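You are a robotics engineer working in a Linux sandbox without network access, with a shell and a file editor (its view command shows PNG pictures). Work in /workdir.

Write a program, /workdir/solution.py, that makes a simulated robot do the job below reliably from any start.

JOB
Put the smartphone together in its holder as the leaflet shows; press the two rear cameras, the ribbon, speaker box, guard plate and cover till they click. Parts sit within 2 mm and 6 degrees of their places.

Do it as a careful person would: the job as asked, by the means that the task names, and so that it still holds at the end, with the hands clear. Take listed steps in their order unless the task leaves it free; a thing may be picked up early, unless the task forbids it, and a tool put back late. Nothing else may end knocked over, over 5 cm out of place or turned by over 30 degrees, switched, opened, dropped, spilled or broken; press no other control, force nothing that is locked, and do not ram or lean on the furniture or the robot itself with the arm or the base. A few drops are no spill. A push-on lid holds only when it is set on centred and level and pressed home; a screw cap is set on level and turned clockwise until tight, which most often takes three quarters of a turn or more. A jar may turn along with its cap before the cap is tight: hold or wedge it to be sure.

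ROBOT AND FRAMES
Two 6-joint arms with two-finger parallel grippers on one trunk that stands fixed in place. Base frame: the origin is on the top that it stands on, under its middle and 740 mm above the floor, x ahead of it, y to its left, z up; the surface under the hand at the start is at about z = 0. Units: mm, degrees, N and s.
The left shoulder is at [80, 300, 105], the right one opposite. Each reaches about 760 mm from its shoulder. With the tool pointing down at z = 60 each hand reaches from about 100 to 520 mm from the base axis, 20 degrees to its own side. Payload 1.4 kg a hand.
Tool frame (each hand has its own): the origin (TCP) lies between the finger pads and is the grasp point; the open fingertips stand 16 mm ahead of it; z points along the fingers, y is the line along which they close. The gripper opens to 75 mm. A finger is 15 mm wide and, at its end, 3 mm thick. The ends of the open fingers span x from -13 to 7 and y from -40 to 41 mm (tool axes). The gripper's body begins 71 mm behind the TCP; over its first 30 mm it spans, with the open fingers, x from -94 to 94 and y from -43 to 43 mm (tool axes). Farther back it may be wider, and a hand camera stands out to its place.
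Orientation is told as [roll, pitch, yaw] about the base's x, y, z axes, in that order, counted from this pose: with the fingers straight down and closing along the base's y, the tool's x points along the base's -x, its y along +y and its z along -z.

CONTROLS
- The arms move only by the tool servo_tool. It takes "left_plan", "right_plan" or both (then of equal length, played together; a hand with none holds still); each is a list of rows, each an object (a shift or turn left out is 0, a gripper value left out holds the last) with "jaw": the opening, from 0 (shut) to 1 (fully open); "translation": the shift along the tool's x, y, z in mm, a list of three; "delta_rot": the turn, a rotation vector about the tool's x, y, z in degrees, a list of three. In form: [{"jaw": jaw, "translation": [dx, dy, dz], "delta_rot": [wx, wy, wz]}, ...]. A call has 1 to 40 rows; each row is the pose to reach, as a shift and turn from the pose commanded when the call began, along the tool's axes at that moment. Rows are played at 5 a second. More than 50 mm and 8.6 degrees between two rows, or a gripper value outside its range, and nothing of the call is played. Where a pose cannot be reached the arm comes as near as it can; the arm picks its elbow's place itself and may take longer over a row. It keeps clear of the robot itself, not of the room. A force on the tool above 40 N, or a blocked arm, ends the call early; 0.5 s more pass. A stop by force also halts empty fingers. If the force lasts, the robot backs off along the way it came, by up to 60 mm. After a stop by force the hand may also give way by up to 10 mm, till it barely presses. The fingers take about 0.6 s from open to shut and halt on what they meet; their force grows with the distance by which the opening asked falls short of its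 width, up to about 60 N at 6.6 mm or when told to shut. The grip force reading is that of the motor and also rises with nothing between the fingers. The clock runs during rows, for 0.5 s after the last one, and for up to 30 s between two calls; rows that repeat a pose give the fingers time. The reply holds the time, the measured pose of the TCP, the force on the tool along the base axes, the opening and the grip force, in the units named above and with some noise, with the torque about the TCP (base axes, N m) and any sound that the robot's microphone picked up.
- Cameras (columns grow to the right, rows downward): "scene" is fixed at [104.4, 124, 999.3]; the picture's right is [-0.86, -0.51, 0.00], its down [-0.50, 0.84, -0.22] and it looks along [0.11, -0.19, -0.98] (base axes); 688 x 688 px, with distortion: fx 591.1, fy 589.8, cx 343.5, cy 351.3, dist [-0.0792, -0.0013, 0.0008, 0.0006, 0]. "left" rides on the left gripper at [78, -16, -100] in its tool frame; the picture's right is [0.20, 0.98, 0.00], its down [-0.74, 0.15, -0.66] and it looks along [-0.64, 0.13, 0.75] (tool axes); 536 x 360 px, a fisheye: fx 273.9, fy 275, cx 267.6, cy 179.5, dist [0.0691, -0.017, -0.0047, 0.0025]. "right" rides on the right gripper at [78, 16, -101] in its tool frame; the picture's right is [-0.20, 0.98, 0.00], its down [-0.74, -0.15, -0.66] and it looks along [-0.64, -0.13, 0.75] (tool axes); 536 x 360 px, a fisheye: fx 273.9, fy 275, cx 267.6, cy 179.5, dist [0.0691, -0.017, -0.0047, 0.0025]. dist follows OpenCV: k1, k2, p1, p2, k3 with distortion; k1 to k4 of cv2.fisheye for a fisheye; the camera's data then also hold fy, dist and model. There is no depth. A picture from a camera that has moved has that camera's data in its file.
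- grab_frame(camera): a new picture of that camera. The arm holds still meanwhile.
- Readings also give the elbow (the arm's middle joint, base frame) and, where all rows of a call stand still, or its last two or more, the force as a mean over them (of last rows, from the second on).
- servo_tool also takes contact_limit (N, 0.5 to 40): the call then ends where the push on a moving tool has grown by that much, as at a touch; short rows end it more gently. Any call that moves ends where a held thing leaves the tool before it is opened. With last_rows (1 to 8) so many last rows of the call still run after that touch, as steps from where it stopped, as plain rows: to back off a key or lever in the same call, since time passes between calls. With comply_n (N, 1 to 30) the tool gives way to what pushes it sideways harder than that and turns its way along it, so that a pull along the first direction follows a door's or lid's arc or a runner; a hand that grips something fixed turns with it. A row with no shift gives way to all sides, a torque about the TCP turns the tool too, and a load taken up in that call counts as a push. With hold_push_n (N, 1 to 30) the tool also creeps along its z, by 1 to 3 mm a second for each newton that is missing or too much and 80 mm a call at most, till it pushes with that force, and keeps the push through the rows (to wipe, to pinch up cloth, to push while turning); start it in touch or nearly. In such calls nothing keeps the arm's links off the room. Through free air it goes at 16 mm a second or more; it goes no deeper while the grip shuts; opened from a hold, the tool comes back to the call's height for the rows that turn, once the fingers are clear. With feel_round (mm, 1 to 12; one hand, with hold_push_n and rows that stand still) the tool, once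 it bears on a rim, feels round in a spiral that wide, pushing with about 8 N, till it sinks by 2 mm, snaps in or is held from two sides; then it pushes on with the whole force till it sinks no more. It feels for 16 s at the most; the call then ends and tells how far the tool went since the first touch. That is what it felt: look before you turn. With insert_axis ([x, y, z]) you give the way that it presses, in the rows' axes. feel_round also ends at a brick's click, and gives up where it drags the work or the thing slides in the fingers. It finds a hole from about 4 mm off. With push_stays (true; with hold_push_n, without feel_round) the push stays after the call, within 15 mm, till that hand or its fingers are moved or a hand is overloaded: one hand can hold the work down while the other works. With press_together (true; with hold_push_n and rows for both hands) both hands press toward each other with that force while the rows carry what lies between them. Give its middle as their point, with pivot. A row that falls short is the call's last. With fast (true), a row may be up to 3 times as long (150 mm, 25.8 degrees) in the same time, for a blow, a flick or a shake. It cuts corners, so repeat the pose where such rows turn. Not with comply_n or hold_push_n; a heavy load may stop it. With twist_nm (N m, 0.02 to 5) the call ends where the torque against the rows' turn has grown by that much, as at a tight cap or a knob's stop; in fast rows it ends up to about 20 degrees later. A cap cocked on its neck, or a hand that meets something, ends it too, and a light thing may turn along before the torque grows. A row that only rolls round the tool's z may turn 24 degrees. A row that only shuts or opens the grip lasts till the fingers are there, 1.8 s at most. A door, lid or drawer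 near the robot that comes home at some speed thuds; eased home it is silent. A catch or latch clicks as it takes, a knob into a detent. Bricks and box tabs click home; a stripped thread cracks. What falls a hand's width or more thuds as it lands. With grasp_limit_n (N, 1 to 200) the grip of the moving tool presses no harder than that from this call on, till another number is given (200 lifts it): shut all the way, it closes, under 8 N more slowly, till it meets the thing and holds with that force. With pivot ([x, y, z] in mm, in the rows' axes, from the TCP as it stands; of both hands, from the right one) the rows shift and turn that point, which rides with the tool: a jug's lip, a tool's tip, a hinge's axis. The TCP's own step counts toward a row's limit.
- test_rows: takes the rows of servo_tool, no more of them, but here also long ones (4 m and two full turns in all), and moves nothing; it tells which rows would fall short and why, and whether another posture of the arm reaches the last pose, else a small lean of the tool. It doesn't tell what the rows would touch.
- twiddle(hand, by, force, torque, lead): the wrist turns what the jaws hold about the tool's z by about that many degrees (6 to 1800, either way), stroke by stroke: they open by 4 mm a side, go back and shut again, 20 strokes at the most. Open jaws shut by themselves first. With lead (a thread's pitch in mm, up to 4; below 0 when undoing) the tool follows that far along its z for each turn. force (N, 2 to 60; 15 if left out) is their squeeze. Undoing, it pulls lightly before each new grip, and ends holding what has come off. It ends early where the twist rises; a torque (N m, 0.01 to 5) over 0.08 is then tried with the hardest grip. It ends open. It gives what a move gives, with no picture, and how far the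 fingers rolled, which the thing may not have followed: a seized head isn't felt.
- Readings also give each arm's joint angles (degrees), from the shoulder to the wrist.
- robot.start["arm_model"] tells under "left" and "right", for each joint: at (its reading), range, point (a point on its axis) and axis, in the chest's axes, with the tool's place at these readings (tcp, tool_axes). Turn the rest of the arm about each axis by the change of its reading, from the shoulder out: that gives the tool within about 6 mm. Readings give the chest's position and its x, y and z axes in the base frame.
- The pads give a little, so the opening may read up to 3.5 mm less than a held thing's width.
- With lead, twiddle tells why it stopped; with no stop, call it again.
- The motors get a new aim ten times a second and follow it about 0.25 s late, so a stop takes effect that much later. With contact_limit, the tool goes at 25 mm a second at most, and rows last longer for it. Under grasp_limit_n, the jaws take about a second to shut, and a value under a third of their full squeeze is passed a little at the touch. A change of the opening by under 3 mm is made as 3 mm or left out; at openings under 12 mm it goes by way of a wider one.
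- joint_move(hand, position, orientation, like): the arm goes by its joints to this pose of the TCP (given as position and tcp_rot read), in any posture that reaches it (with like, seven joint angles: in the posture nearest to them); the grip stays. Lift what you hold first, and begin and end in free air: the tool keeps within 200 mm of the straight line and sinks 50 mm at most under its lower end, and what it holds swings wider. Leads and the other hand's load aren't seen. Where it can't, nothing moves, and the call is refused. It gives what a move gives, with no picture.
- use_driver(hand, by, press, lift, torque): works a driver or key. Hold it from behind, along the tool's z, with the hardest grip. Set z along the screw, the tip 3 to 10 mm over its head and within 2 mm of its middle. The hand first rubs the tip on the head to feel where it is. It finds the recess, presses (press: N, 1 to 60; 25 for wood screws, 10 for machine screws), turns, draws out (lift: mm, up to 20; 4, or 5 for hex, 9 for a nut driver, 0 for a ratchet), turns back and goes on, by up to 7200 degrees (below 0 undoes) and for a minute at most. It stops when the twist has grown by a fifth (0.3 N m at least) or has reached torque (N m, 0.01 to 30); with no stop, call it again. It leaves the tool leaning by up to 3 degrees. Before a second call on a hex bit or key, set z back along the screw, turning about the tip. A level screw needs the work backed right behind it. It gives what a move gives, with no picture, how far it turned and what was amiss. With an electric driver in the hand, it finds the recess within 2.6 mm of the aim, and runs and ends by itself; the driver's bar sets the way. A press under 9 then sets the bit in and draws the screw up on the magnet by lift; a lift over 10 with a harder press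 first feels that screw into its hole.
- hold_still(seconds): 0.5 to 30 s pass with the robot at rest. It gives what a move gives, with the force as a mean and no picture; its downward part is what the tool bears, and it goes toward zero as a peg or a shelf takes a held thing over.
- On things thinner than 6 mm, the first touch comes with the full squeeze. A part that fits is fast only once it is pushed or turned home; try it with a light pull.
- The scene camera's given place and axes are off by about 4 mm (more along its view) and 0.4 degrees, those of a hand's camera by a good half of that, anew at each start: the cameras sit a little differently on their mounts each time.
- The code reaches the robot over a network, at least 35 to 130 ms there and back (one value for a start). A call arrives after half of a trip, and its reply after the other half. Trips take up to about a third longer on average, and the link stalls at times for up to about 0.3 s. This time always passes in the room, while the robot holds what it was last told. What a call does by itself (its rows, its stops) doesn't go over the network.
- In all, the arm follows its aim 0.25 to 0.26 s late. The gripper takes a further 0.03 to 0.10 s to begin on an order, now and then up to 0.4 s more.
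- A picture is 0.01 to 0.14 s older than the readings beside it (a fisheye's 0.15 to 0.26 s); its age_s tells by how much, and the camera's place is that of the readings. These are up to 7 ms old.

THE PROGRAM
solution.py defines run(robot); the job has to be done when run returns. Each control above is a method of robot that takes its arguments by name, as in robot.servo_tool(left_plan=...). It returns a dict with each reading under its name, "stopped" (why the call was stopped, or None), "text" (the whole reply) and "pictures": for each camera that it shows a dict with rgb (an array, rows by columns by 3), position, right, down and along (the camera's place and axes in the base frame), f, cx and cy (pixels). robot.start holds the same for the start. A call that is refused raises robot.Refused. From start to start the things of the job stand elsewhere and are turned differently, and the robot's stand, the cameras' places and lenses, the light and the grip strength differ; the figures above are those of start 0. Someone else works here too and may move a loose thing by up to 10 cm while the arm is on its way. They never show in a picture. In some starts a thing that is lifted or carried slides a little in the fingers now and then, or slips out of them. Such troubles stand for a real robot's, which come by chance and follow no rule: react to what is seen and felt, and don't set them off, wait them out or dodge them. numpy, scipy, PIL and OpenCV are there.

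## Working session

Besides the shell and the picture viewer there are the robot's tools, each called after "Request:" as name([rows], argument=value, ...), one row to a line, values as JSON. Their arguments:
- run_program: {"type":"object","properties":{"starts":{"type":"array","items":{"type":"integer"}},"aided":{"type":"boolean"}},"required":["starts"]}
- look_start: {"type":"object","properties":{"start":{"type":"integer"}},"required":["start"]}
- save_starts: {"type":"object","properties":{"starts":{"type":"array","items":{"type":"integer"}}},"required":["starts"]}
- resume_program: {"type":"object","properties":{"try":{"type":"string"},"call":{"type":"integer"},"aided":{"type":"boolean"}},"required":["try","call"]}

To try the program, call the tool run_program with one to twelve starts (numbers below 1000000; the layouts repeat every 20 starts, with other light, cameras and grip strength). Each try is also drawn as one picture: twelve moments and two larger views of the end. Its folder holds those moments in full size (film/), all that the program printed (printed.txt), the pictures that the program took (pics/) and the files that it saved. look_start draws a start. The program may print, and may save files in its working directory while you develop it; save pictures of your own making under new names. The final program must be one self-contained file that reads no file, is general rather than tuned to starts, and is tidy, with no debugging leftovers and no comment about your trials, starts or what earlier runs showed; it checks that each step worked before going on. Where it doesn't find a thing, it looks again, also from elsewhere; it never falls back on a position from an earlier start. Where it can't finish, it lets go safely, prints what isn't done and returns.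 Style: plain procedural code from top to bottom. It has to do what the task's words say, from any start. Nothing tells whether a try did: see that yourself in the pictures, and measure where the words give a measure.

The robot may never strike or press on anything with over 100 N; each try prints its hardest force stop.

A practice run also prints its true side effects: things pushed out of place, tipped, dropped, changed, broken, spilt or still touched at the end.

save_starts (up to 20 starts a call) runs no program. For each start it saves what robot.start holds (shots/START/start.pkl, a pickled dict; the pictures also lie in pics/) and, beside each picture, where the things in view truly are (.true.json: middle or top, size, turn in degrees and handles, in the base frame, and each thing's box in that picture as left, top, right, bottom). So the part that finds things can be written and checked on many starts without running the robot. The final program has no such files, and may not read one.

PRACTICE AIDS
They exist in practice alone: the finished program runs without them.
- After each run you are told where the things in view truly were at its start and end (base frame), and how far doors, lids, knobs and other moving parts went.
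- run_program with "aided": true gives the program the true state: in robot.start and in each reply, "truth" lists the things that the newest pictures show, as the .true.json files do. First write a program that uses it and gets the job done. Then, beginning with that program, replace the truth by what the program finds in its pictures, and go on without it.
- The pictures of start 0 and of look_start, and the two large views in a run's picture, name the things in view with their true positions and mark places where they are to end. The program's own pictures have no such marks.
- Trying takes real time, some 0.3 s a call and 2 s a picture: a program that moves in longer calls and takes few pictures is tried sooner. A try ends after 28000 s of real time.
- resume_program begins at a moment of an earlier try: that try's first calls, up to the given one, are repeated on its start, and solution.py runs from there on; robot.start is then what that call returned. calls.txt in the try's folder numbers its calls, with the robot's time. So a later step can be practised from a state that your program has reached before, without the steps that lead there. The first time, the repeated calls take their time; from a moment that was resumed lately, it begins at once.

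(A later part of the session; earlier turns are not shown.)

View /tmp/v.png

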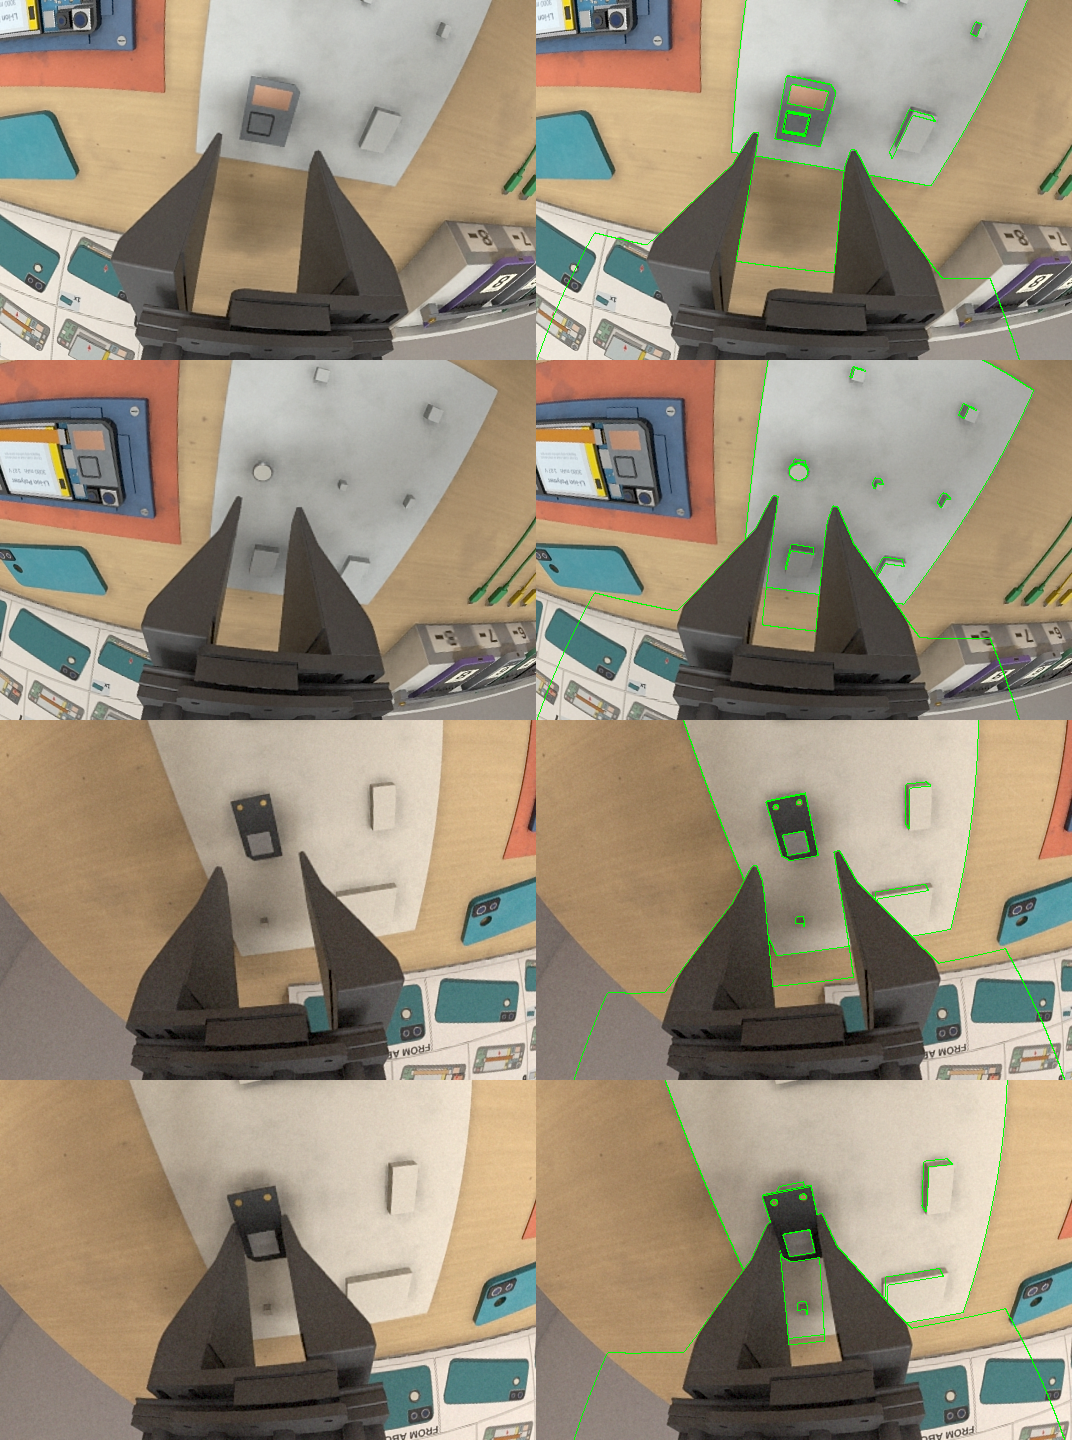

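```bash
cd /workdir; ls; ls dev src runs; wc -l src/*
```

```text
__pycache__
dev
mk.sh
pics
runs
shots
solution.py
src
start0
dev:
ba.pkl
ba.py
cam.py
e1.py
e10.py
e11.py
e12.py
e13.py
e14.py
e2.py
e3.py
e4.py
e5.py
e6.py
e7.py
e8.py
e9.py
fing.py
fitted.py
fric.py
harness.py
kin.py
layouts.pkl
lib.py
mont.py
orth.py
rv.py
sfm.pkl
sfm.py
stiff.py
sub.py
tr.py
x10.py
xlib.py
zoom.py

runs:
002_start11
003_start11
004_start11
005_start11
006_start11
007_start11
008_start0
008_start3
008_start5
009_start0
010_start0
011_start0
012_start0
013_start0
014_start0
015_start0
016_start0

src:
10_geometry.py
20_models.py
30_vision.py
40_arms.py
50_moves.py
60_seeing.py
70_placing.py
  123 src/10_geometry.py
  104 src/20_models.py
  226 src/30_vision.py
  120 src/40_arms.py
   71 src/50_moves.py
   88 src/60_seeing.py
   87 src/70_placing.py
  819 total
```

```bash
cd /workdir; cat src/10_geometry.py src/20_models.py
```

```text
import cv2
import numpy as np
from scipy.ndimage import gaussian_filter1d
from scipy.spatial import ConvexHull
from scipy.spatial.transform import Rotation

# ---------------------------------------------------------------- poses


def pose(shift=(0, 0, 0), turn=(0, 0, 0)):
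    """4 x 4 pose from a shift (mm) and a rotation vector (degrees)."""
    T = np.eye(4)
    T[:3, :3] = cv2.Rodrigues(np.radians(np.array(turn, float)))[0]
    T[:3, 3] = shift
    return T


def flat(x, y, z=0.0, yaw=0.0):
    return pose((x, y, z), (0, 0, yaw))


def inv(T):
    return np.linalg.inv(T)


def apply(T, points):
    return np.asarray(points, float) @ T[:3, :3].T + T[:3, 3]


def turn_of(T):
    return np.degrees(cv2.Rodrigues(T[:3, :3].copy())[0].ravel())


def gap_to(A, B):
    """Shift and turn, along the outer axes, that take pose B to pose A."""
    return np.r_[A[:3, 3] - B[:3, 3], turn_of(A @ inv(B))]


def yaw_of(T):
    return np.degrees(np.arctan2(T[1, 0], T[0, 0]))


def tilt_of(T):
    return np.degrees(np.arccos(np.clip(T[2, 2], -1, 1)))


def wrap(angle, period=360):
    return (angle + period / 2) % period - period / 2


# ---------------------------------------------------------------- solid models


def solid(corners, colour, side=None, rims=()):
    """A convex solid: its planes, bounding ball, colours and the outlines worth tracking.

    A colour with a fourth number, 1, is that of a metal, which may look much brighter or darker."""
    corners, top = np.array(corners, float), np.r_[colour, 0.0][:4]
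    middle = (corners.min(0) + corners.max(0)) / 2
    return {'planes': np.unique(ConvexHull(corners).equations.round(6), axis=0), 'middle': middle,
            'radius': np.linalg.norm(corners - middle, axis=1).max(), 'rims': rims, 'top': top,
            'side': top * (0.6, 0.6, 0.6, 1) if side is None else np.r_[side, 0.0][:4]}


def prism(outline, z0, z1, colour, side=None):
    foot, top = (np.c_[outline, np.full(len(outline), z)] for z in (z0, z1))
    return [solid(np.r_[foot, top], colour, side, (top, foot) if z1 - z0 > 0.7 else (top,))]


def box(x0, x1, y0, y1, z0, z1, colour, side=None):
    return prism([(x0, y0), (x1, y0), (x1, y1), (x0, y1)], z0, z1, colour, side)


def block(width, depth, z0, z1, colour, side=None, x=0, y=0):
    return box(x - width / 2, x + width / 2, y - depth / 2, y + depth / 2, z0, z1, colour, side)


def disc(x, y, radius, z0, z1, colour, side=None):
    a = np.arange(20) * np.pi / 10
    return prism(np.c_[x + radius * np.cos(a), y + radius * np.sin(a)], z0, z1, colour, side)


def rounded(width, depth, radius):
    a = np.radians([90 * k + b for k in range(4) for b in (0, 22.5, 45, 67.5, 90)])
    signs = np.repeat([(1, 1), (-1, 1), (-1, -1), (1, -1)], 5, axis=0)
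    return signs * (width / 2 - radius, depth / 2 - radius) + radius * np.c_[np.cos(a), np.sin(a)]


def clipped(width, depth, cut, corner):
    """A rectangle with one corner (0 to 3, counter-clockwise from -x, -y) cut off."""
    points = np.roll([(-1, -1), (1, -1), (1, 1), (-1, 1)], -corner, axis=0) * (width / 2, depth / 2)
    ends = [points[0] + cut * np.sign(points[k] - points[0]) for k in (3, 1)]
    return np.r_[ends, points[1:]]


def ring(outer, inner, z0, z1, colour):
    n = len(outer)
    return [s for k in range(n) for s in prism([outer[k], outer[(k + 1) % n], inner[(k + 1) % n], inner[k]], z0, z1, colour)]


def pocket(x, y, width, depth, wall, z0, z1, colour):
    signs = np.array([(-1, -1), (1, -1), (1, 1), (-1, 1)])
    inner = signs * (width / 2, depth / 2) + (x, y)
    return ring(inner + signs * wall, inner, z0, z1, colour)


def model(solids, spacing):
    """Solids together with points, about `spacing` apart, along their outlines."""
    points, tangents, edge = [], [], []
    for k, s in enumerate(solids):
        for level, rim in enumerate(s['rims']):
            for j, (a, b) in enumerate(zip(rim, np.roll(rim, -1, axis=0))):
                length = np.linalg.norm(b - a)
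                if length < 1.7 and len(rim) < 10:
                    continue
                n = max(1, int((length - 1) / spacing))
                for t in (np.arange(n) + 1) / (n + 1):
                    points.append(a + (b - a) * t)
                    tangents.append((b - a) / length)
                    edge.append((k, level, j, t))
    return {'solids': solids, 'points': np.array(points), 'tangents': np.array(tangents), 'edge': np.array(edge)}


# ---------------------------------------------------------------- the things of the job
# All in mm. The holder and the rests have their origin on the table, parts under their middle; x runs from the
# phone's top to its bottom end.

WOOD, RED, BLUE, GREY, BLACK = (175, 135, 85), (175, 75, 50), (55, 78, 108), (155, 152, 150), (38, 37, 36)
STEEL, GOLD, COPPER, SLATE, TEAL = (165, 163, 160, 1), (190, 150, 65), (185, 125, 90), (92, 94, 96), (45, 125, 135)
GREEN, NAVY, LENS, PALE, CREAM = (45, 110, 65), (45, 95, 125), (25, 38, 75), (165, 167, 163), (185, 172, 148)
TAPE, WHITE, RUBBER, BRONZE = (75, 73, 70), (205, 203, 192), (48, 46, 44), (150, 138, 115, 1)
FLOOR = 11

SHAPES = {
    'holder': model(
        block(220.0, 150.0, 0, 1.2, RED) + block(183.8, 89.8, 1, 7.8, BLUE, BLUE)
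        + [s for x in (-1, 1) for y in (-1, 1) for s in disc(85.0 * x, 38.0 * y, 3.0, 8, 9.6, STEEL)]
        + [s for x in (-1, 1) for y in (-1, 1) for s in block(24, 7, 7, 11.0, BLUE, BLUE, x=50 * x, y=37.0 * y)]
        + [s for x in (-1, 1) for s in block(7, 44, 7, 11.0, BLUE, BLUE, x=76.0 * x)], 5),
    'frame': model(
        prism(rounded(143, 65, 9), 9, FLOOR, GREY)
        + ring(rounded(144.3, 66.1, 8.1), rounded(140.4, 62.1, 6.4), 9, 14.8, BLACK)
        + [s for y in (-1, 1) for s in block(55.0, 10.0, FLOOR, FLOOR + 1 / 10, TAPE, x=9.5, y=14.0 * y)]
        + box(-26.9, -25.7, -32, 32, FLOOR, 13.5, BLACK) + box(44.6, 45.8, -32, 32, FLOOR, 13.5, BLACK)
        + box(-26, 45, 28.6, 32, FLOOR, 13.6, GREY) + box(-26, 45, -32, -28.6, FLOOR, 13.6, GREY)
        + box(45, 71, 16.6, 17.9, FLOOR, 13.2, BLACK)
        + prism([(-71, -15), (-71, -27), (-66, -32), (-59.5, -32), (-59.5, -15)], FLOOR, 12.8, BLACK)
        + [s for y in (-20.0, -27.0) for s in disc(-65.0, y, 1.8, 13, 14.3, GOLD)]
        + pocket(-62.3, 23.2, 14.0, 14.0, 0.6, FLOOR, 12.2, BLACK) + pocket(-47.5, 23.2, 11.0, 11.0, 0.6, FLOOR, 12.2, BLACK)
        + pocket(-64.8, 8.5, 9.0, 9.0, 0.6, FLOOR, 12.2, BLACK) + pocket(-64.8, -6.8, 9.0, 15.0, 0.6, FLOOR, 12.2, BLACK)
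        + pocket(58.1, 24.5, 11.0, 11.0, 0.6, FLOOR, 12.2, BLACK), 2.5),
    'coin motor': model(disc(0, 0, 5.0, 0, 2.5, BRONZE, BRONZE) + disc(0, 0, 3.9, 2, 2.6, (165, 50, 42)), 1),
    'selfie camera': model(block(8.0, 8.0, 0, 2.3, BLACK) + block(7.9, 7.9, 2, 2.7, GOLD), 1),
    'ear speaker': model(block(7.9, 13.9, 0, 2.4, BLACK) + block(6.0, 11.6, 2, 2.8, (115, 115, 118)), 1),
    'socket board': model(
        prism(clipped(23.5, 47.0, 3.1, 1), 0, 0.6, GREEN)
        + box(-11.3, -4.0, 4.4, 12.5, 0, 2.2, BLACK) + box(4.5, 12.0, 3.1, 11.4, 0, 2.8, STEEL)
        + block(4.5, 10.3, 0, 1.7, BLACK, x=-7.1, y=-12.7) + block(1.3, 9.4, 1, 1.8, GOLD, x=-7.1, y=-12.7), 2),
    'motherboard': model(
        block(31.7, 46.0, 0, 0.6, NAVY, y=-7.7) + box(2.7, 15.8, 15, 30.8, 0, 0.6, NAVY)
        + box(-15.3, 15.4, -10.8, 4.2, 0, 2.3, STEEL) + box(4.7, 13.9, 17.1, 28.4, 0, 2.3, STEEL)
        + box(-13.9, 2.2, -28.0, -12.5, 0, 2.3, COPPER)
        + block(4.4, 10.4, 0, 1.7, BLACK, x=9.3, y=-20.0) + block(1.3, 9.4, 1, 1.8, GOLD, x=9.3, y=-20.0), 2),
    'small camera': model(
        block(10.0, 10.0, 0, 4.8, BLACK) + disc(0, 0, 3.2, 4, 6.3, BLACK) + disc(0, 0, 2.2, 6, 6.5, LENS), 1),
    'large camera': model(
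        block(13.0, 13.0, 0, 2.3, BLACK) + block(13.1, 13.1, 2.3, 6.2, (130, 130, 128, 1), STEEL) + disc(0, 0, 5.0, 5, 7.0, BLACK) + disc(0, 0, 4.0, 6, 7.2, LENS), 1),
    'pouch battery': model(
        block(68.8, 55.8, 0, 3.7, (160, 165, 168, 1)) + box(-34.5, -26.8, -28.0, 28.0, 0, 3.9, (200, 170, 35))
        + box(-33.8, -28.9, 12.7, 21.2, 3, 4.1, BLACK), 3),
    'link ribbon': model(
        block(80, 10.1, 1, 1.8, (180, 115, 60))
        + [s for x in (-1, 1) for s in block(5.8, 11.2, 0, 2.2, WHITE, BLACK, x=42.6 * x)], 2),
    'guard plate': model(
        prism(clipped(31.9, 45.6, 4.4, 0), 0, 0.8, SLATE)
        + box(-11.1, 12.1, -18.2, -5.0, 0, 1.0, COPPER) + pocket(4.0, 8.0, 14.2, 14.2, 0.8, 0, 2.2, BLACK), 2),
    'speaker box': model(
        prism(clipped(23.5, 42.8, 4.5, 2), 0, 1.6, (48, 47, 45)) + box(-6.6, 7.5, 1.9, 17.0, 1, 2.0, STEEL)
        + [s for x in (-1, 1) for s in disc(7.0 * x, -17.1, 1.6, 1, 2.0, GOLD)], 2),
    'finger reader': model(disc(0, 0, 6.3, 0, 2.1, STEEL) + disc(0, 0, 5.8, 1, 2.4, WHITE), 1),
    'rear cover': model(
        prism(rounded(146.8, 68.8, 9.3), 0, 6.6, TEAL, (28, 62, 62)) + disc(-50.0, 0, 7.5, 6, 6.7, (150, 135, 110))
        + prism(rounded(32.0, 17.5, 3.5) + (-55.6, 23.3), 6, 8.2, BLACK)
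        + disc(-62.4, 23.3, 5.5, 8, 8.6, STEEL) + disc(-62.4, 23.3, 4.5, 8, 8.7, LENS)
        + disc(-47.6, 23.3, 4.4, 8, 8.6, STEEL) + disc(-47.6, 23.3, 3.2, 8, 8.7, LENS), 3),
}
# Each part's rest, its place there and the size of the pedestal under it.
ON_REST = {
    'coin motor': ('large rest', (52.3, 70.4, 11), (6.0, 6.0)),
    'socket board': ('large rest', (-42.1, -15.3, 11), (14.0, 28.0)),
    'pouch battery': ('large rest', (-32.0, 70.2, 11), (41.0, 33.0)),
    'link ribbon': ('large rest', (0.0, -85.2, 9), (54.0, 6.5)),
    'speaker box': ('large rest', (38.3, -14.9, 11), (14.0, 26.0)),
    'selfie camera': ('small rest', (0.1, -14.9, 11), (5.0, 5.0)),
    'ear speaker': ('small rest', (-55.1, -14.9, 11), (5.0, 8.5)),
    'motherboard': ('small rest', (-42.3, 71.3, 11), (19.0, 37.0)),
    'small camera': ('small rest', (35.3, -80.1, 11), (6.0, 6.0)),
    'large camera': ('small rest', (-40.0, -80.2, 11), (8.0, 8.0)),
    'guard plate': ('small rest', (38.2, 68.4, 11), (19.0, 27.0)),
    'finger reader': ('small rest', (55.3, -15.0, 11), (7.5, 7.5)),
}


def rest(name, colour):
    pedestals = [block(*size, 2, 11, colour, x=x, y=y)[0] for where, (x, y, _), size in ON_REST.values() if where == name]
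    return model(block(170, 230, 0, 3, colour) + pedestals, 3)


SHAPES.update({'small rest': rest('small rest', PALE), 'large rest': rest('large rest', CREAM)})

# A finger's cross-sections: z, then x of its far and near side, how far its far side stands back, and its thickness.
FINGER_CUTS = ((15.0, -3.8, 6.5, 0, 2.7), (10.1, -9.5, 6.5, 0, 3.7), (-12.0, -29.4, 6.5, 0.9, 7.5),
               (-50, -60.7, 6.6, 2.8, 23.2), (-72, -60.7, 6.6, 2.8, 34))
TIP = FINGER_CUTS[0][0]


def finger(side):
    cuts = [np.array([(far, side * back, z), (near, 0, z), (near, side * thick, z), (far, side * (back + 1.5), z)])
            for z, far, near, back, thick in FINGER_CUTS]
    return model([solid(np.r_[a, b], RUBBER, RUBBER, (np.r_[a[:2], b[1::-1]], np.r_[a[2:], b[:1:-1]]) if a[0, 2] > -40 else ())
                  for a, b in zip(cuts, cuts[1:])], 1.5)


FINGERS = {side: finger(side) for side in (-1, 1)}
PALM = model(box(-30, 18, -62, 62, -130, -64, RUBBER, RUBBER), 50)
```

```bash
cd /workdir; cat src/30_vision.py
```

```text
# ---------------------------------------------------------------- cameras


def project(lens, X):
    """Pixels of points given in the camera's axes."""
    d = lens['dist']
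    r = np.hypot(X[..., 0], X[..., 1]) + 1e-9
    if lens['model'] == 'fisheye':
        a = np.arctan2(r, X[..., 2])
        s = a * (1 + a * a * (d[0] + a * a * (d[1] + a * a * (d[2] + a * a * d[3])))) / r
        x, y = X[..., 0] * s, X[..., 1] * s
    else:
        z = np.maximum(X[..., 2], r * 0.7)
        x, y = X[..., 0] / z, X[..., 1] / z
        q = x * x + y * y
        s = 1 + q * (d[0] + q * (d[1] + q * d[4]))
        x, y = x * s + 2 * d[2] * x * y + d[3] * (q + 2 * x * x), y * s + d[2] * (q + 2 * y * y) + 2 * d[3] * x * y
    return np.stack([lens['f'] * x + lens['cx'], lens['fy'] * y + lens['cy']], -1)


def rays_of(lens, pixels):
    """Unit rays through the pixels of a hand camera."""
    d = lens['dist']
    x, y = (pixels[..., 0] - lens['cx']) / lens['f'], (pixels[..., 1] - lens['cy']) / lens['fy']
    r = np.hypot(x, y) + 1e-9
    a = r
    for _ in range(5):
        a = r / (1 + a * a * (d[0] + a * a * (d[1] + a * a * (d[2] + a * a * d[3]))))
    return np.stack([x / r * np.sin(a), y / r * np.sin(a), np.cos(a)], -1)


def camera_pose(picture):
    T = np.eye(4)
    T[:3, :3] = Rotation.from_matrix(np.array([picture['right'], picture['down'], picture['along']]).T).as_matrix()
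    T[:3, 3] = picture['position']
    return T


def sample(image, pixels):
    pixels = pixels.astype(np.float32)
    return cv2.remap(image, pixels[..., 0], pixels[..., 1], cv2.INTER_CUBIC, borderMode=cv2.BORDER_REPLICATE)


def cast(rays, bodies):
    """Colour, distance and body number met by each ray. Bodies are (model, pose in the camera's axes)."""
    shape = rays.shape[:-1]
    rays = rays.reshape(-1, 3)
    colour = np.tile(np.r_[WOOD, 0.0], (len(rays), 1))
    depth, owner = np.full(len(rays), np.inf), np.full(len(rays), -1)
    for number, (body, T) in enumerate(bodies):
        eye, local = inv(T)[:3, 3], rays @ T[:3, :3]
        for s in body['solids']:
            away = s['middle'] - eye
            clear = away @ away - s['radius'] ** 2
            near = np.flatnonzero(local @ away > np.sqrt(clear)) if clear > 0 else np.arange(len(rays))
            if not len(near):
                continue
            normals = s['planes'][:, :3]
            slope = normals @ local[near].T + 1e-12
            t = -(normals @ eye + s['planes'][:, 3])[:, None] / slope
            entries = np.where(slope < 0, t, -np.inf)
            enter, leave = entries.max(0), np.where(slope > 0, t, np.inf).min(0)
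            hit = (enter < leave) & (enter > 0) & (enter < depth[near])
            on_top = normals[entries[:, hit].argmax(0), 2] > 0.9
            depth[near[hit]], owner[near[hit]] = enter[hit], number
            colour[near[hit]] = np.where(on_top[:, None], s['top'], s['side'])
    return colour.reshape(shape + (4,)), depth.reshape(shape), owner.reshape(shape)


# ---------------------------------------------------------------- fitting models to edges


def edge_scores(view, bodies, movers, reach, blur=0.8):
    """How well the picture matches the models across each visible edge point of the bodies `movers`, for
    shifts of up to `reach` pixels."""
    lens = view['lens']
    X = np.concatenate([apply(bodies[k][1], bodies[k][0]['points']) for k in movers])
    along = np.concatenate([bodies[k][0]['tangents'] @ bodies[k][1][:3, :3].T for k in movers])
    source = np.concatenate([[(k, j) for j in range(len(bodies[k][0]['points']))] for k in movers])
    at = project(lens, X)
    height, width = view['image'].shape[:2]
    keep = np.flatnonzero((at > 4).all(1) & (at < (width - 5, height - 5)).all(1))
    distance = np.linalg.norm(X[keep], axis=1)
    keep = keep[cast(X[keep] / distance[:, None], bodies)[1] > distance - 0.05]
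    if len(keep) < 3:
        return None
    X, at, source = X[keep], at[keep], source[keep]
    along = project(lens, X + 0.1 * along[keep]) - at
    along /= np.linalg.norm(along, axis=1, keepdims=True) + 1e-9
    across = along[:, ::-1] * (1, -1)
    step = blur / 2
    half = np.arange(-8.5, 9) * step
    colours = cast(rays_of(lens, at[:, None] + half[:, None] * across[:, None]), bodies)[0]
    colours = np.array([colours[..., :3] * (1 + shine * colours[..., 3:]) for shine in (-0.4, 0.25)])
    own = np.linalg.norm(colours[:, :, 9] - colours[:, :, 8], axis=2)
    expected = np.diff(gaussian_filter1d(colours, 2.2, axis=2, mode='nearest'), axis=2)
    window = np.exp(-0.5 * (np.arange(-8, 9) / 4.0) ** 2)[:, None]
    n = int(np.ceil(reach / step))
    line = at[:, None] + (np.arange(-8.5 - n, 9 + n) * step)[:, None] * across[:, None]
    seen = sum(sample(view['image'], line + k * blur * along[:, None]) for k in (-1, 0, 1)) / 3
    seen = np.diff(gaussian_filter1d(seen, 2 * np.sqrt(max(0.1, 1 - (0.8 / blur) ** 2)), axis=1, mode='nearest'), axis=1)
    seen = np.lib.stride_tricks.sliding_window_view(seen, 17, axis=1)
    strength = np.sqrt((window * expected ** 2).sum((2, 3))) + 1e-6
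    match = (np.einsum('nsck,vnkc->vns', seen, window * expected) / strength[..., None]).max(0)
    energy = np.einsum('nsck,k->ns', seen ** 2, window[:, 0])
    good = ((own > 20) & (strength > 6)).any(0)
    if good.sum() < 3:
        return None
    return {'X': X[good], 'at': at[good], 'across': across[good], 'source': source[good], 'step': step,
            'match': match[good], 'score': (match / np.sqrt(energy + 30))[good]}


def pixel_shifts(view, edges, T):
    """Pixels by which each edge point moves across its edge per mm and degree of pose T, in T's own axes."""
    columns = []
    for unit in np.eye(6) * 0.01:
        moved = apply(T @ pose(unit[:3], unit[3:]) @ inv(T), edges['X'])
        columns.append(((project(view['lens'], moved) - edges['at']) * edges['across']).sum(1) / 0.01)
    return np.array(columns).T


def nearest_peaks(edges, guess, radius):
    """Shift, in pixels, and score of the best match within `radius` of each guess."""
    match, step = edges['match'], edges['step']
    shifts = (np.arange(match.shape[1]) - match.shape[1] // 2) * step
    peak = np.zeros(match.shape, bool)
    peak[:, 1:-1] = (match[:, 1:-1] >= match[:, :-2]) & (match[:, 1:-1] > match[:, 2:])
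    merit = np.where(peak & (edges['score'] > 0.45), edges['score'], 0) * np.maximum(0, 1 - ((shifts - guess[:, None]) / radius) ** 2)
    k, rows = np.clip(merit.argmax(1), 1, len(shifts) - 2), np.arange(len(match))
    a, b, c = (match[rows, k + j] for j in (-1, 0, 1))
    fine = np.clip(0.5 * (a - c) / np.minimum(a - 2 * b + c, -1e-6), -1, 1)
    return shifts[k] + fine * step, np.where(merit[rows, k] > 0, edges['score'][rows, k], 0)


def fit(view, bodies, movers, spread, reach=3.0, pivot=None):
    """Move the bodies `movers`, as one, until their edges lie on the picture's.

    `spread` is the doubt about their pose (3 x mm, 3 x degrees) in the axes of `pivot`, or of the first mover.
    Returns all bodies anew and the share of the edge points that were confirmed."""
    bodies = list(bodies)
    T = bodies[movers[0]][1] if pivot is None else pivot
    spread, total, share = np.maximum(spread, 1e-3), np.zeros(6), 0.0
    passes = [r for r in (reach, reach / 3) if r > 3.5] + [3.0, 1.6]
    for r in passes:
        edges = edge_scores(view, bodies, movers, r + 1, max(0.8, r / 10))
        if edges is None:
            return bodies, 0.0
        J = pixel_shifts(view, edges, T)
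        change, rows, last = np.zeros(6), np.arange(len(J)), edges['score'].shape[1] - 1
        if r == reach and r > 3.5:
            rng = np.random.default_rng(0)
            scale = np.minimum(spread, r / 2 / (np.sqrt((J ** 2).mean(0)) + 1e-6))
            best = change[None]
            for shrink in (1, 0.5, 0.25, 0.12):
                tries = np.r_[best, best[rng.integers(len(best), size=1500)] + rng.normal(size=(1500, 6)) * scale * shrink]
                k = np.clip(np.rint(tries @ J.T / edges['step']).astype(int) + last // 2, 0, last)
                merit = (np.maximum(edges['score'], 0) ** 2)[rows, k].mean(1) - 0.004 * ((tries / spread) ** 2).sum(1)
                best = tries[np.argsort(-merit)[:12]]
            change = best[0]
        for radius in np.geomspace(min(r, 4.0), max(1.0, min(r, 4.0) / 2.5), 5):
            shift, score = nearest_peaks(edges, J @ change, radius * 1.3)
            miss = shift - J @ change
            weight = score ** 3 / (1 + (miss / (radius / 3)) ** 2) / 0.4 ** 2
            normal = J.T @ (weight[:, None] * J) + np.diag(spread ** -2.0)
            change = np.linalg.solve(normal, J.T @ (weight * shift) - total / spread ** 2)
        share = np.mean((score > 0.6) & (abs(miss) < 0.7))
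        motion = T @ pose(change[:3], change[3:]) @ inv(T)
        T, total = motion @ T, total + change
        for k in movers:
            bodies[k] = (bodies[k][0], motion @ bodies[k][1])
    return bodies, share


# ---------------------------------------------------------------- searching a picture


def tints(image, valid, width):
    """Hue, saturation and local brightness, each as a difference from the surroundings."""
    logs = np.log(np.maximum(image, 0) + 20).astype(np.float32)
    planes = np.dstack([logs[..., 0] - logs[..., 1], logs[..., 2] - logs[..., 1], logs[..., 1] / 2]) * valid[..., None]
    weight = cv2.GaussianBlur(valid.astype(np.float32), (0, 0), width) + 1e-4
    return ((planes - cv2.GaussianBlur(planes, (0, 0), width) / weight[..., None]) * valid[..., None]).astype(np.float32)


def ground_grid(half, step):
    x, y = np.meshgrid(*(np.arange(-int(h / step), int(h / step) + 1) * step for h in half))
    return np.dstack([x, y, np.zeros_like(x)])


def search(view, bodies, area, half, ground=WOOD):
    """Where the bodies, posed about their common origin, are seen within `half` (x, y) of the pose `area` and on
    its plane, in any heading. Returns up to three (score, pose), the best first."""
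    size = abs(np.concatenate([apply(T, body['points']) for body, T in bodies])).max(0)
    step = max(0.6, np.sqrt(size[0] * size[1]) / 20)
    grid = ground_grid(size[:2] + 5 * step, step / 3)
    rays = grid - (0, 0, 3000)
    colours, _, owner = cast(rays / np.linalg.norm(rays, axis=2, keepdims=True), [(b, pose((0, 0, -3000)) @ T) for b, T in bodies])
    colours = cv2.GaussianBlur(np.where(owner[..., None] < 0, ground, colours[..., :3]), (0, 0), 2.5)
    reach = int(np.hypot(*size[:2]) / step) + 6
    points = ground_grid(np.array(half) + reach * step, step)
    X = apply(inv(view['camera']) @ area, points + (0, 0, size[2] * 0.7))
    at = project(view['lens'], X)
    height, width = view['image'].shape[:2]
    valid = (at > 1).all(2) & (at < (width - 2, height - 2)).all(2) & (X[..., 2] > 0.4 * np.linalg.norm(X, axis=2))
    if view['blockers']:
        clear = cast(X / np.linalg.norm(X, axis=2, keepdims=True), view['blockers'])[2] < 0
        valid &= cv2.erode(clear.astype(np.uint8), np.ones((3, 3))) > 0
    image = tints(cv2.GaussianBlur(sample(cv2.GaussianBlur(view['image'], (0, 0), 0.8), at), (0, 0), 0.6), valid, 5)
    energy = (image ** 2).sum(2)
    found = []
    for yaw in range(-180, 180, 6):
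        spots = apply(flat(0, 0, 0, -yaw), ground_grid([(reach + 0.5) * step] * 2, step))[..., :2] * 3 / step
        inside = (abs(spots) < np.array(grid.shape[1::-1]) // 2).all(2)
        pattern = tints(sample(colours, spots + np.array(grid.shape[1::-1]) // 2), inside, 5)
        own = (pattern ** 2).sum()
        local = np.maximum(cv2.matchTemplate(energy, inside.astype(np.float32), cv2.TM_CCORR), 0)
        score = cv2.matchTemplate(image, pattern, cv2.TM_CCORR) / np.sqrt(own * (local + 0.1 * own))
        row, column = np.unravel_index(score.argmax(), score.shape)
        found.append((score.max(), area @ flat(*points[row + reach, column + reach], yaw)))
    best = []
    for score, T in sorted(found, key=lambda f: -f[0]):
        if all(np.linalg.norm(gap_to(T, other)[:3]) > min(size[:2]) or abs(wrap(yaw_of(T) - yaw_of(other))) > 30 for _, other in best):
            best.append((score, T))
    return best[:3]
```

```bash
cd /workdir; cat src/40_arms.py src/50_moves.py
```

```text
# ---------------------------------------------------------------- arms

DOWN = np.diag([-1.0, 1.0, -1.0, 1.0])
FULL_GAP = 75.0
STIFFNESS = np.array([1.4, 1.4, 1.4, 0.17, 0.17, 0.17])  # N m per degree


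def tool_pose(reply, side):
    T = pose(reply[side + '_position'])
    T[:3, :3] = Rotation.from_euler('xyz', reply[side + '_tcp_rot'], degrees=True).as_matrix()
    return T @ DOWN


def make_arm(robot, side, things):
    spec, chest = robot.start['arm_model'][side], np.array(robot.start['chest position'])
    joints = [k for k, axis in enumerate(spec['axis']) if any(axis)]
    axes, tool = np.array(spec['axis'])[joints], pose(chest + spec['tcp'])
    tool[:3, :3] = Rotation.from_matrix(np.array(spec['tool_axes']).T).as_matrix()
    arm = {'robot': robot, 'side': side, 'things': things, 'sees': {}, 'tool': tool,
           'axes': axes / np.linalg.norm(axes, axis=1, keepdims=True), 'points': np.array(spec['point'])[joints] + chest,
           'zero': np.array(spec['at'])[joints], 'limits': np.array(spec['range'])[joints]}
    arm['joints'] = arm['zero']
    note(arm, robot.start)
    arm['aim'], arm['trail'] = arm['joints'], {-1: np.zeros(6), 1: np.zeros(6)}
    arm['mount'] = inv(arm['pose']) @ camera_pose(robot.start['pictures'][side])
    return arm


def forward(arm, q):
    """The tool's pose at the joint angles q, and the fingertips' shift and turn per degree of each joint."""
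    T, axes, points = np.eye(4), [], []
    for axis, point, angle in zip(arm['axes'], arm['points'], q - arm['zero']):
        axes.append(T[:3, :3] @ axis)
        points.append(apply(T, point))
        step = pose(turn=axis * angle)
        step[:3, 3] = point - step[:3, :3] @ point
        T = T @ step
    T = T @ arm['tool']
    return T, np.c_[np.radians(np.cross(axes, apply(T, (0, 0, TIP)) - points)), axes].T


def inverse(arm, goal, q=None):
    """Joint angles that put the tool at `goal`, or None."""
    if q is None:
        away = goal[:2, 3] - arm['points'][0, :2]
        heading, sense = np.degrees(np.arctan2(away[1], away[0])), arm['axes'][0, 2]
        q = np.array([heading * sense, 35, 90, 55, 90, wrap(heading - yaw_of(goal @ DOWN)) * sense])
    tip = pose((0, 0, TIP))
    for _ in range(25):
        T, J = forward(arm, q)
        miss = gap_to(goal @ tip, T @ tip)
        if abs(miss).max() < 0.002:
            return np.r_[q[:5], wrap(q[5])]
        step = np.linalg.solve(J.T @ J + 1e-4 * np.eye(6), J.T @ miss)
        q = q + step * min(1, 20 / abs(step).max())
    return None


def friction(arm, q):
    """Degrees by which each joint trails its aim; at the shoulder this grows with the reach."""
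    return np.array([0.37, -0.195 * forward(arm, q)[1][2, 1], 0.88, 0.58, 0.68, 0.6])


def leeway(arm, q):
    """Degrees that the joints keep from their limits."""
    return -np.inf if q is None else min((q - arm['limits'][:, 0]).min(), (arm['limits'][:, 1] - q).min())


def note(arm, reply):
    side = arm['side']
    arm['pose'], arm['gap'] = tool_pose(reply, side), reply[side + '_finger_gap']
    arm['force'] = np.array(reply.get(side + '_mean force', reply[side + '_contact_force']))
    q = inverse(arm, arm['pose'], arm['joints'])
    arm['joints'] = np.delete(reply[side + '_joint angles'], 2) if q is None else q


def play(arm, aims, gap=None, **options):
    """Send the arm through a list of joint aims, a row each, and return the replies' text."""
    text = ''
    for first in range(0, len(aims), 40):
        start, rows = forward(arm, arm['aim'])[0], []
        for q in aims[first:first + 40]:
            step = inv(start) @ forward(arm, q)[0]
            rows.append({'translation': step[:3, 3].tolist(), 'delta_rot': turn_of(step).tolist()})
            if gap is not None:
                rows[-1]['jaw'] = float(np.clip(gap / FULL_GAP, 0, 1))
        reply = arm['robot'].servo_tool(**{arm['side'] + '_plan': rows}, **options)
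        note(arm, reply)
        text += reply['text']
        if reply['stopped']:
            arm['aim'] = arm['joints']
            break
        arm['aim'] = q
    return text


def steps(arm, start, end, stride=40.0):
    """Joint aims from `start` to `end`, with the fingertips' height changing evenly and no row too long."""
    heights = [forward(arm, q)[0][2, 3] for q in (start, end)]
    count = 1
    while True:
        aims, poses = [], [forward(arm, start)[0]]
        for t in np.arange(1, count + 1) / count:
            q = start + (end - start) * t
            T = forward(arm, q)[0]
            T[2, 3] = np.interp(t, (0, 1), heights)
            level = inverse(arm, T, q)
            aims.append(level if leeway(arm, level) > 1 else q)
            poses.append(forward(arm, aims[-1])[0])
        gaps = np.array([gap_to(a, b) for a, b in zip(poses, poses[1:])])
        excess = max(np.linalg.norm(gaps[:, :3], axis=1).max() / stride, np.linalg.norm(gaps[:, 3:], axis=1).max() / 8)
        if excess <= 1:
            return aims
        count = max(count + 1, int(np.ceil(count * excess)))


def chain(arm, stops, stride=40.0):
    return [q for a, b in zip([arm['aim']] + stops, stops) for q in steps(arm, a, b, stride)]


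# ---------------------------------------------------------------- moves

CRUISE = 62.0  # height of the TCP on its way
RUN_UP = 7.0  # length of the slow descent that ends a move


def raised(T, by):
    return pose((0, 0, by)) @ T


def within_reach(arm, goal):
    """Joint angles for `goal`, or for the nearest pose that is drawn in toward the arm's foot and turned less."""
    toward = np.r_[arm['points'][0, :2] - goal[:2, 3], 0]
    for share in np.arange(0, 0.6, 0.025):
        q = inverse(arm, pose(toward * share) @ goal)
        if q is not None:
            q[5] = np.clip(q[5], arm['limits'][5, 0] + 4, arm['limits'][5, 1] - 4)
        if leeway(arm, q) > 3:
            return q
    return arm['aim']


def route(arm, goal):
    """Stops on the way to `goal`: up to cruising height and down again, unless it is close by."""
    here = forward(arm, arm['aim'])[0]
    way = gap_to(goal, here)
    if np.linalg.norm(way[:2]) < 8 + 0.5 * abs(way[2]) and np.linalg.norm(way[3:]) < 10:
        return []
    return [within_reach(arm, raised(T, CRUISE - T[2, 3])) for T in (here, goal) if T[2, 3] < CRUISE - 5]


def travel(arm, goal, gap=None):
    q = within_reach(arm, goal)
    return play(arm, chain(arm, route(arm, goal) + [q]) + [q], gap)


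def run_up(arm, q):
    """A joint motion that brings the fingertips straight down to q, and in which every joint turns."""
    J = forward(arm, q)[1][:3]
    options = []
    for elbow in (-1.2, 1.2):
        turn = np.array([1.0, 0, elbow, 0, 0, 1.0])
        turn[[1, 3, 4]] = np.linalg.solve(J[:, [1, 3, 4]], (0, 0, -RUN_UP) - J @ turn)
        options.append(turn)
    return max(options, key=lambda turn: min(abs(turn[[1, 3]])))


def settle(arm, goal, gap=None, learn=0.7):
    """Come down on `goal` slowly and with all joints turning the same way each time, so friction and play repeat."""
    q = inverse(arm, goal)
    if leeway(arm, q) < 1:
        return travel(arm, goal, gap)
    turn = run_up(arm, q)
    lead, trail = np.sign(turn) * friction(arm, q), arm['trail'][np.sign(turn[2])]
    start = np.clip(q - turn - lead + trail, *(arm['limits'] + (0.5, -0.5)).T)
    ramp = [q - turn * t + lead + trail for t in np.linspace(1.15, 0, 6)]
    text = play(arm, chain(arm, route(arm, raised(goal, RUN_UP)) + [start]) + [start] + ramp + ramp[-1:], gap)
    trail += learn * np.clip(q - arm['joints'], -1, 1)
    return text


def park(arm):
    outward = np.sign(arm['points'][0, 1]) * 30
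    foot = flat(*arm['points'][0, :2], 0, outward)
    here = forward(arm, arm['aim'])[0]
    way = here[:2, 3] - foot[:2, 3]
    drawn_in = flat(*foot[:2, 3], 0, np.degrees(np.arctan2(way[1], way[0]))) @ flat(210, 0, 130) @ DOWN
    stops = route(arm, drawn_in) + [within_reach(arm, drawn_in), within_reach(arm, foot @ flat(210, 0, 130) @ DOWN)]
    play(arm, chain(arm, stops))
```

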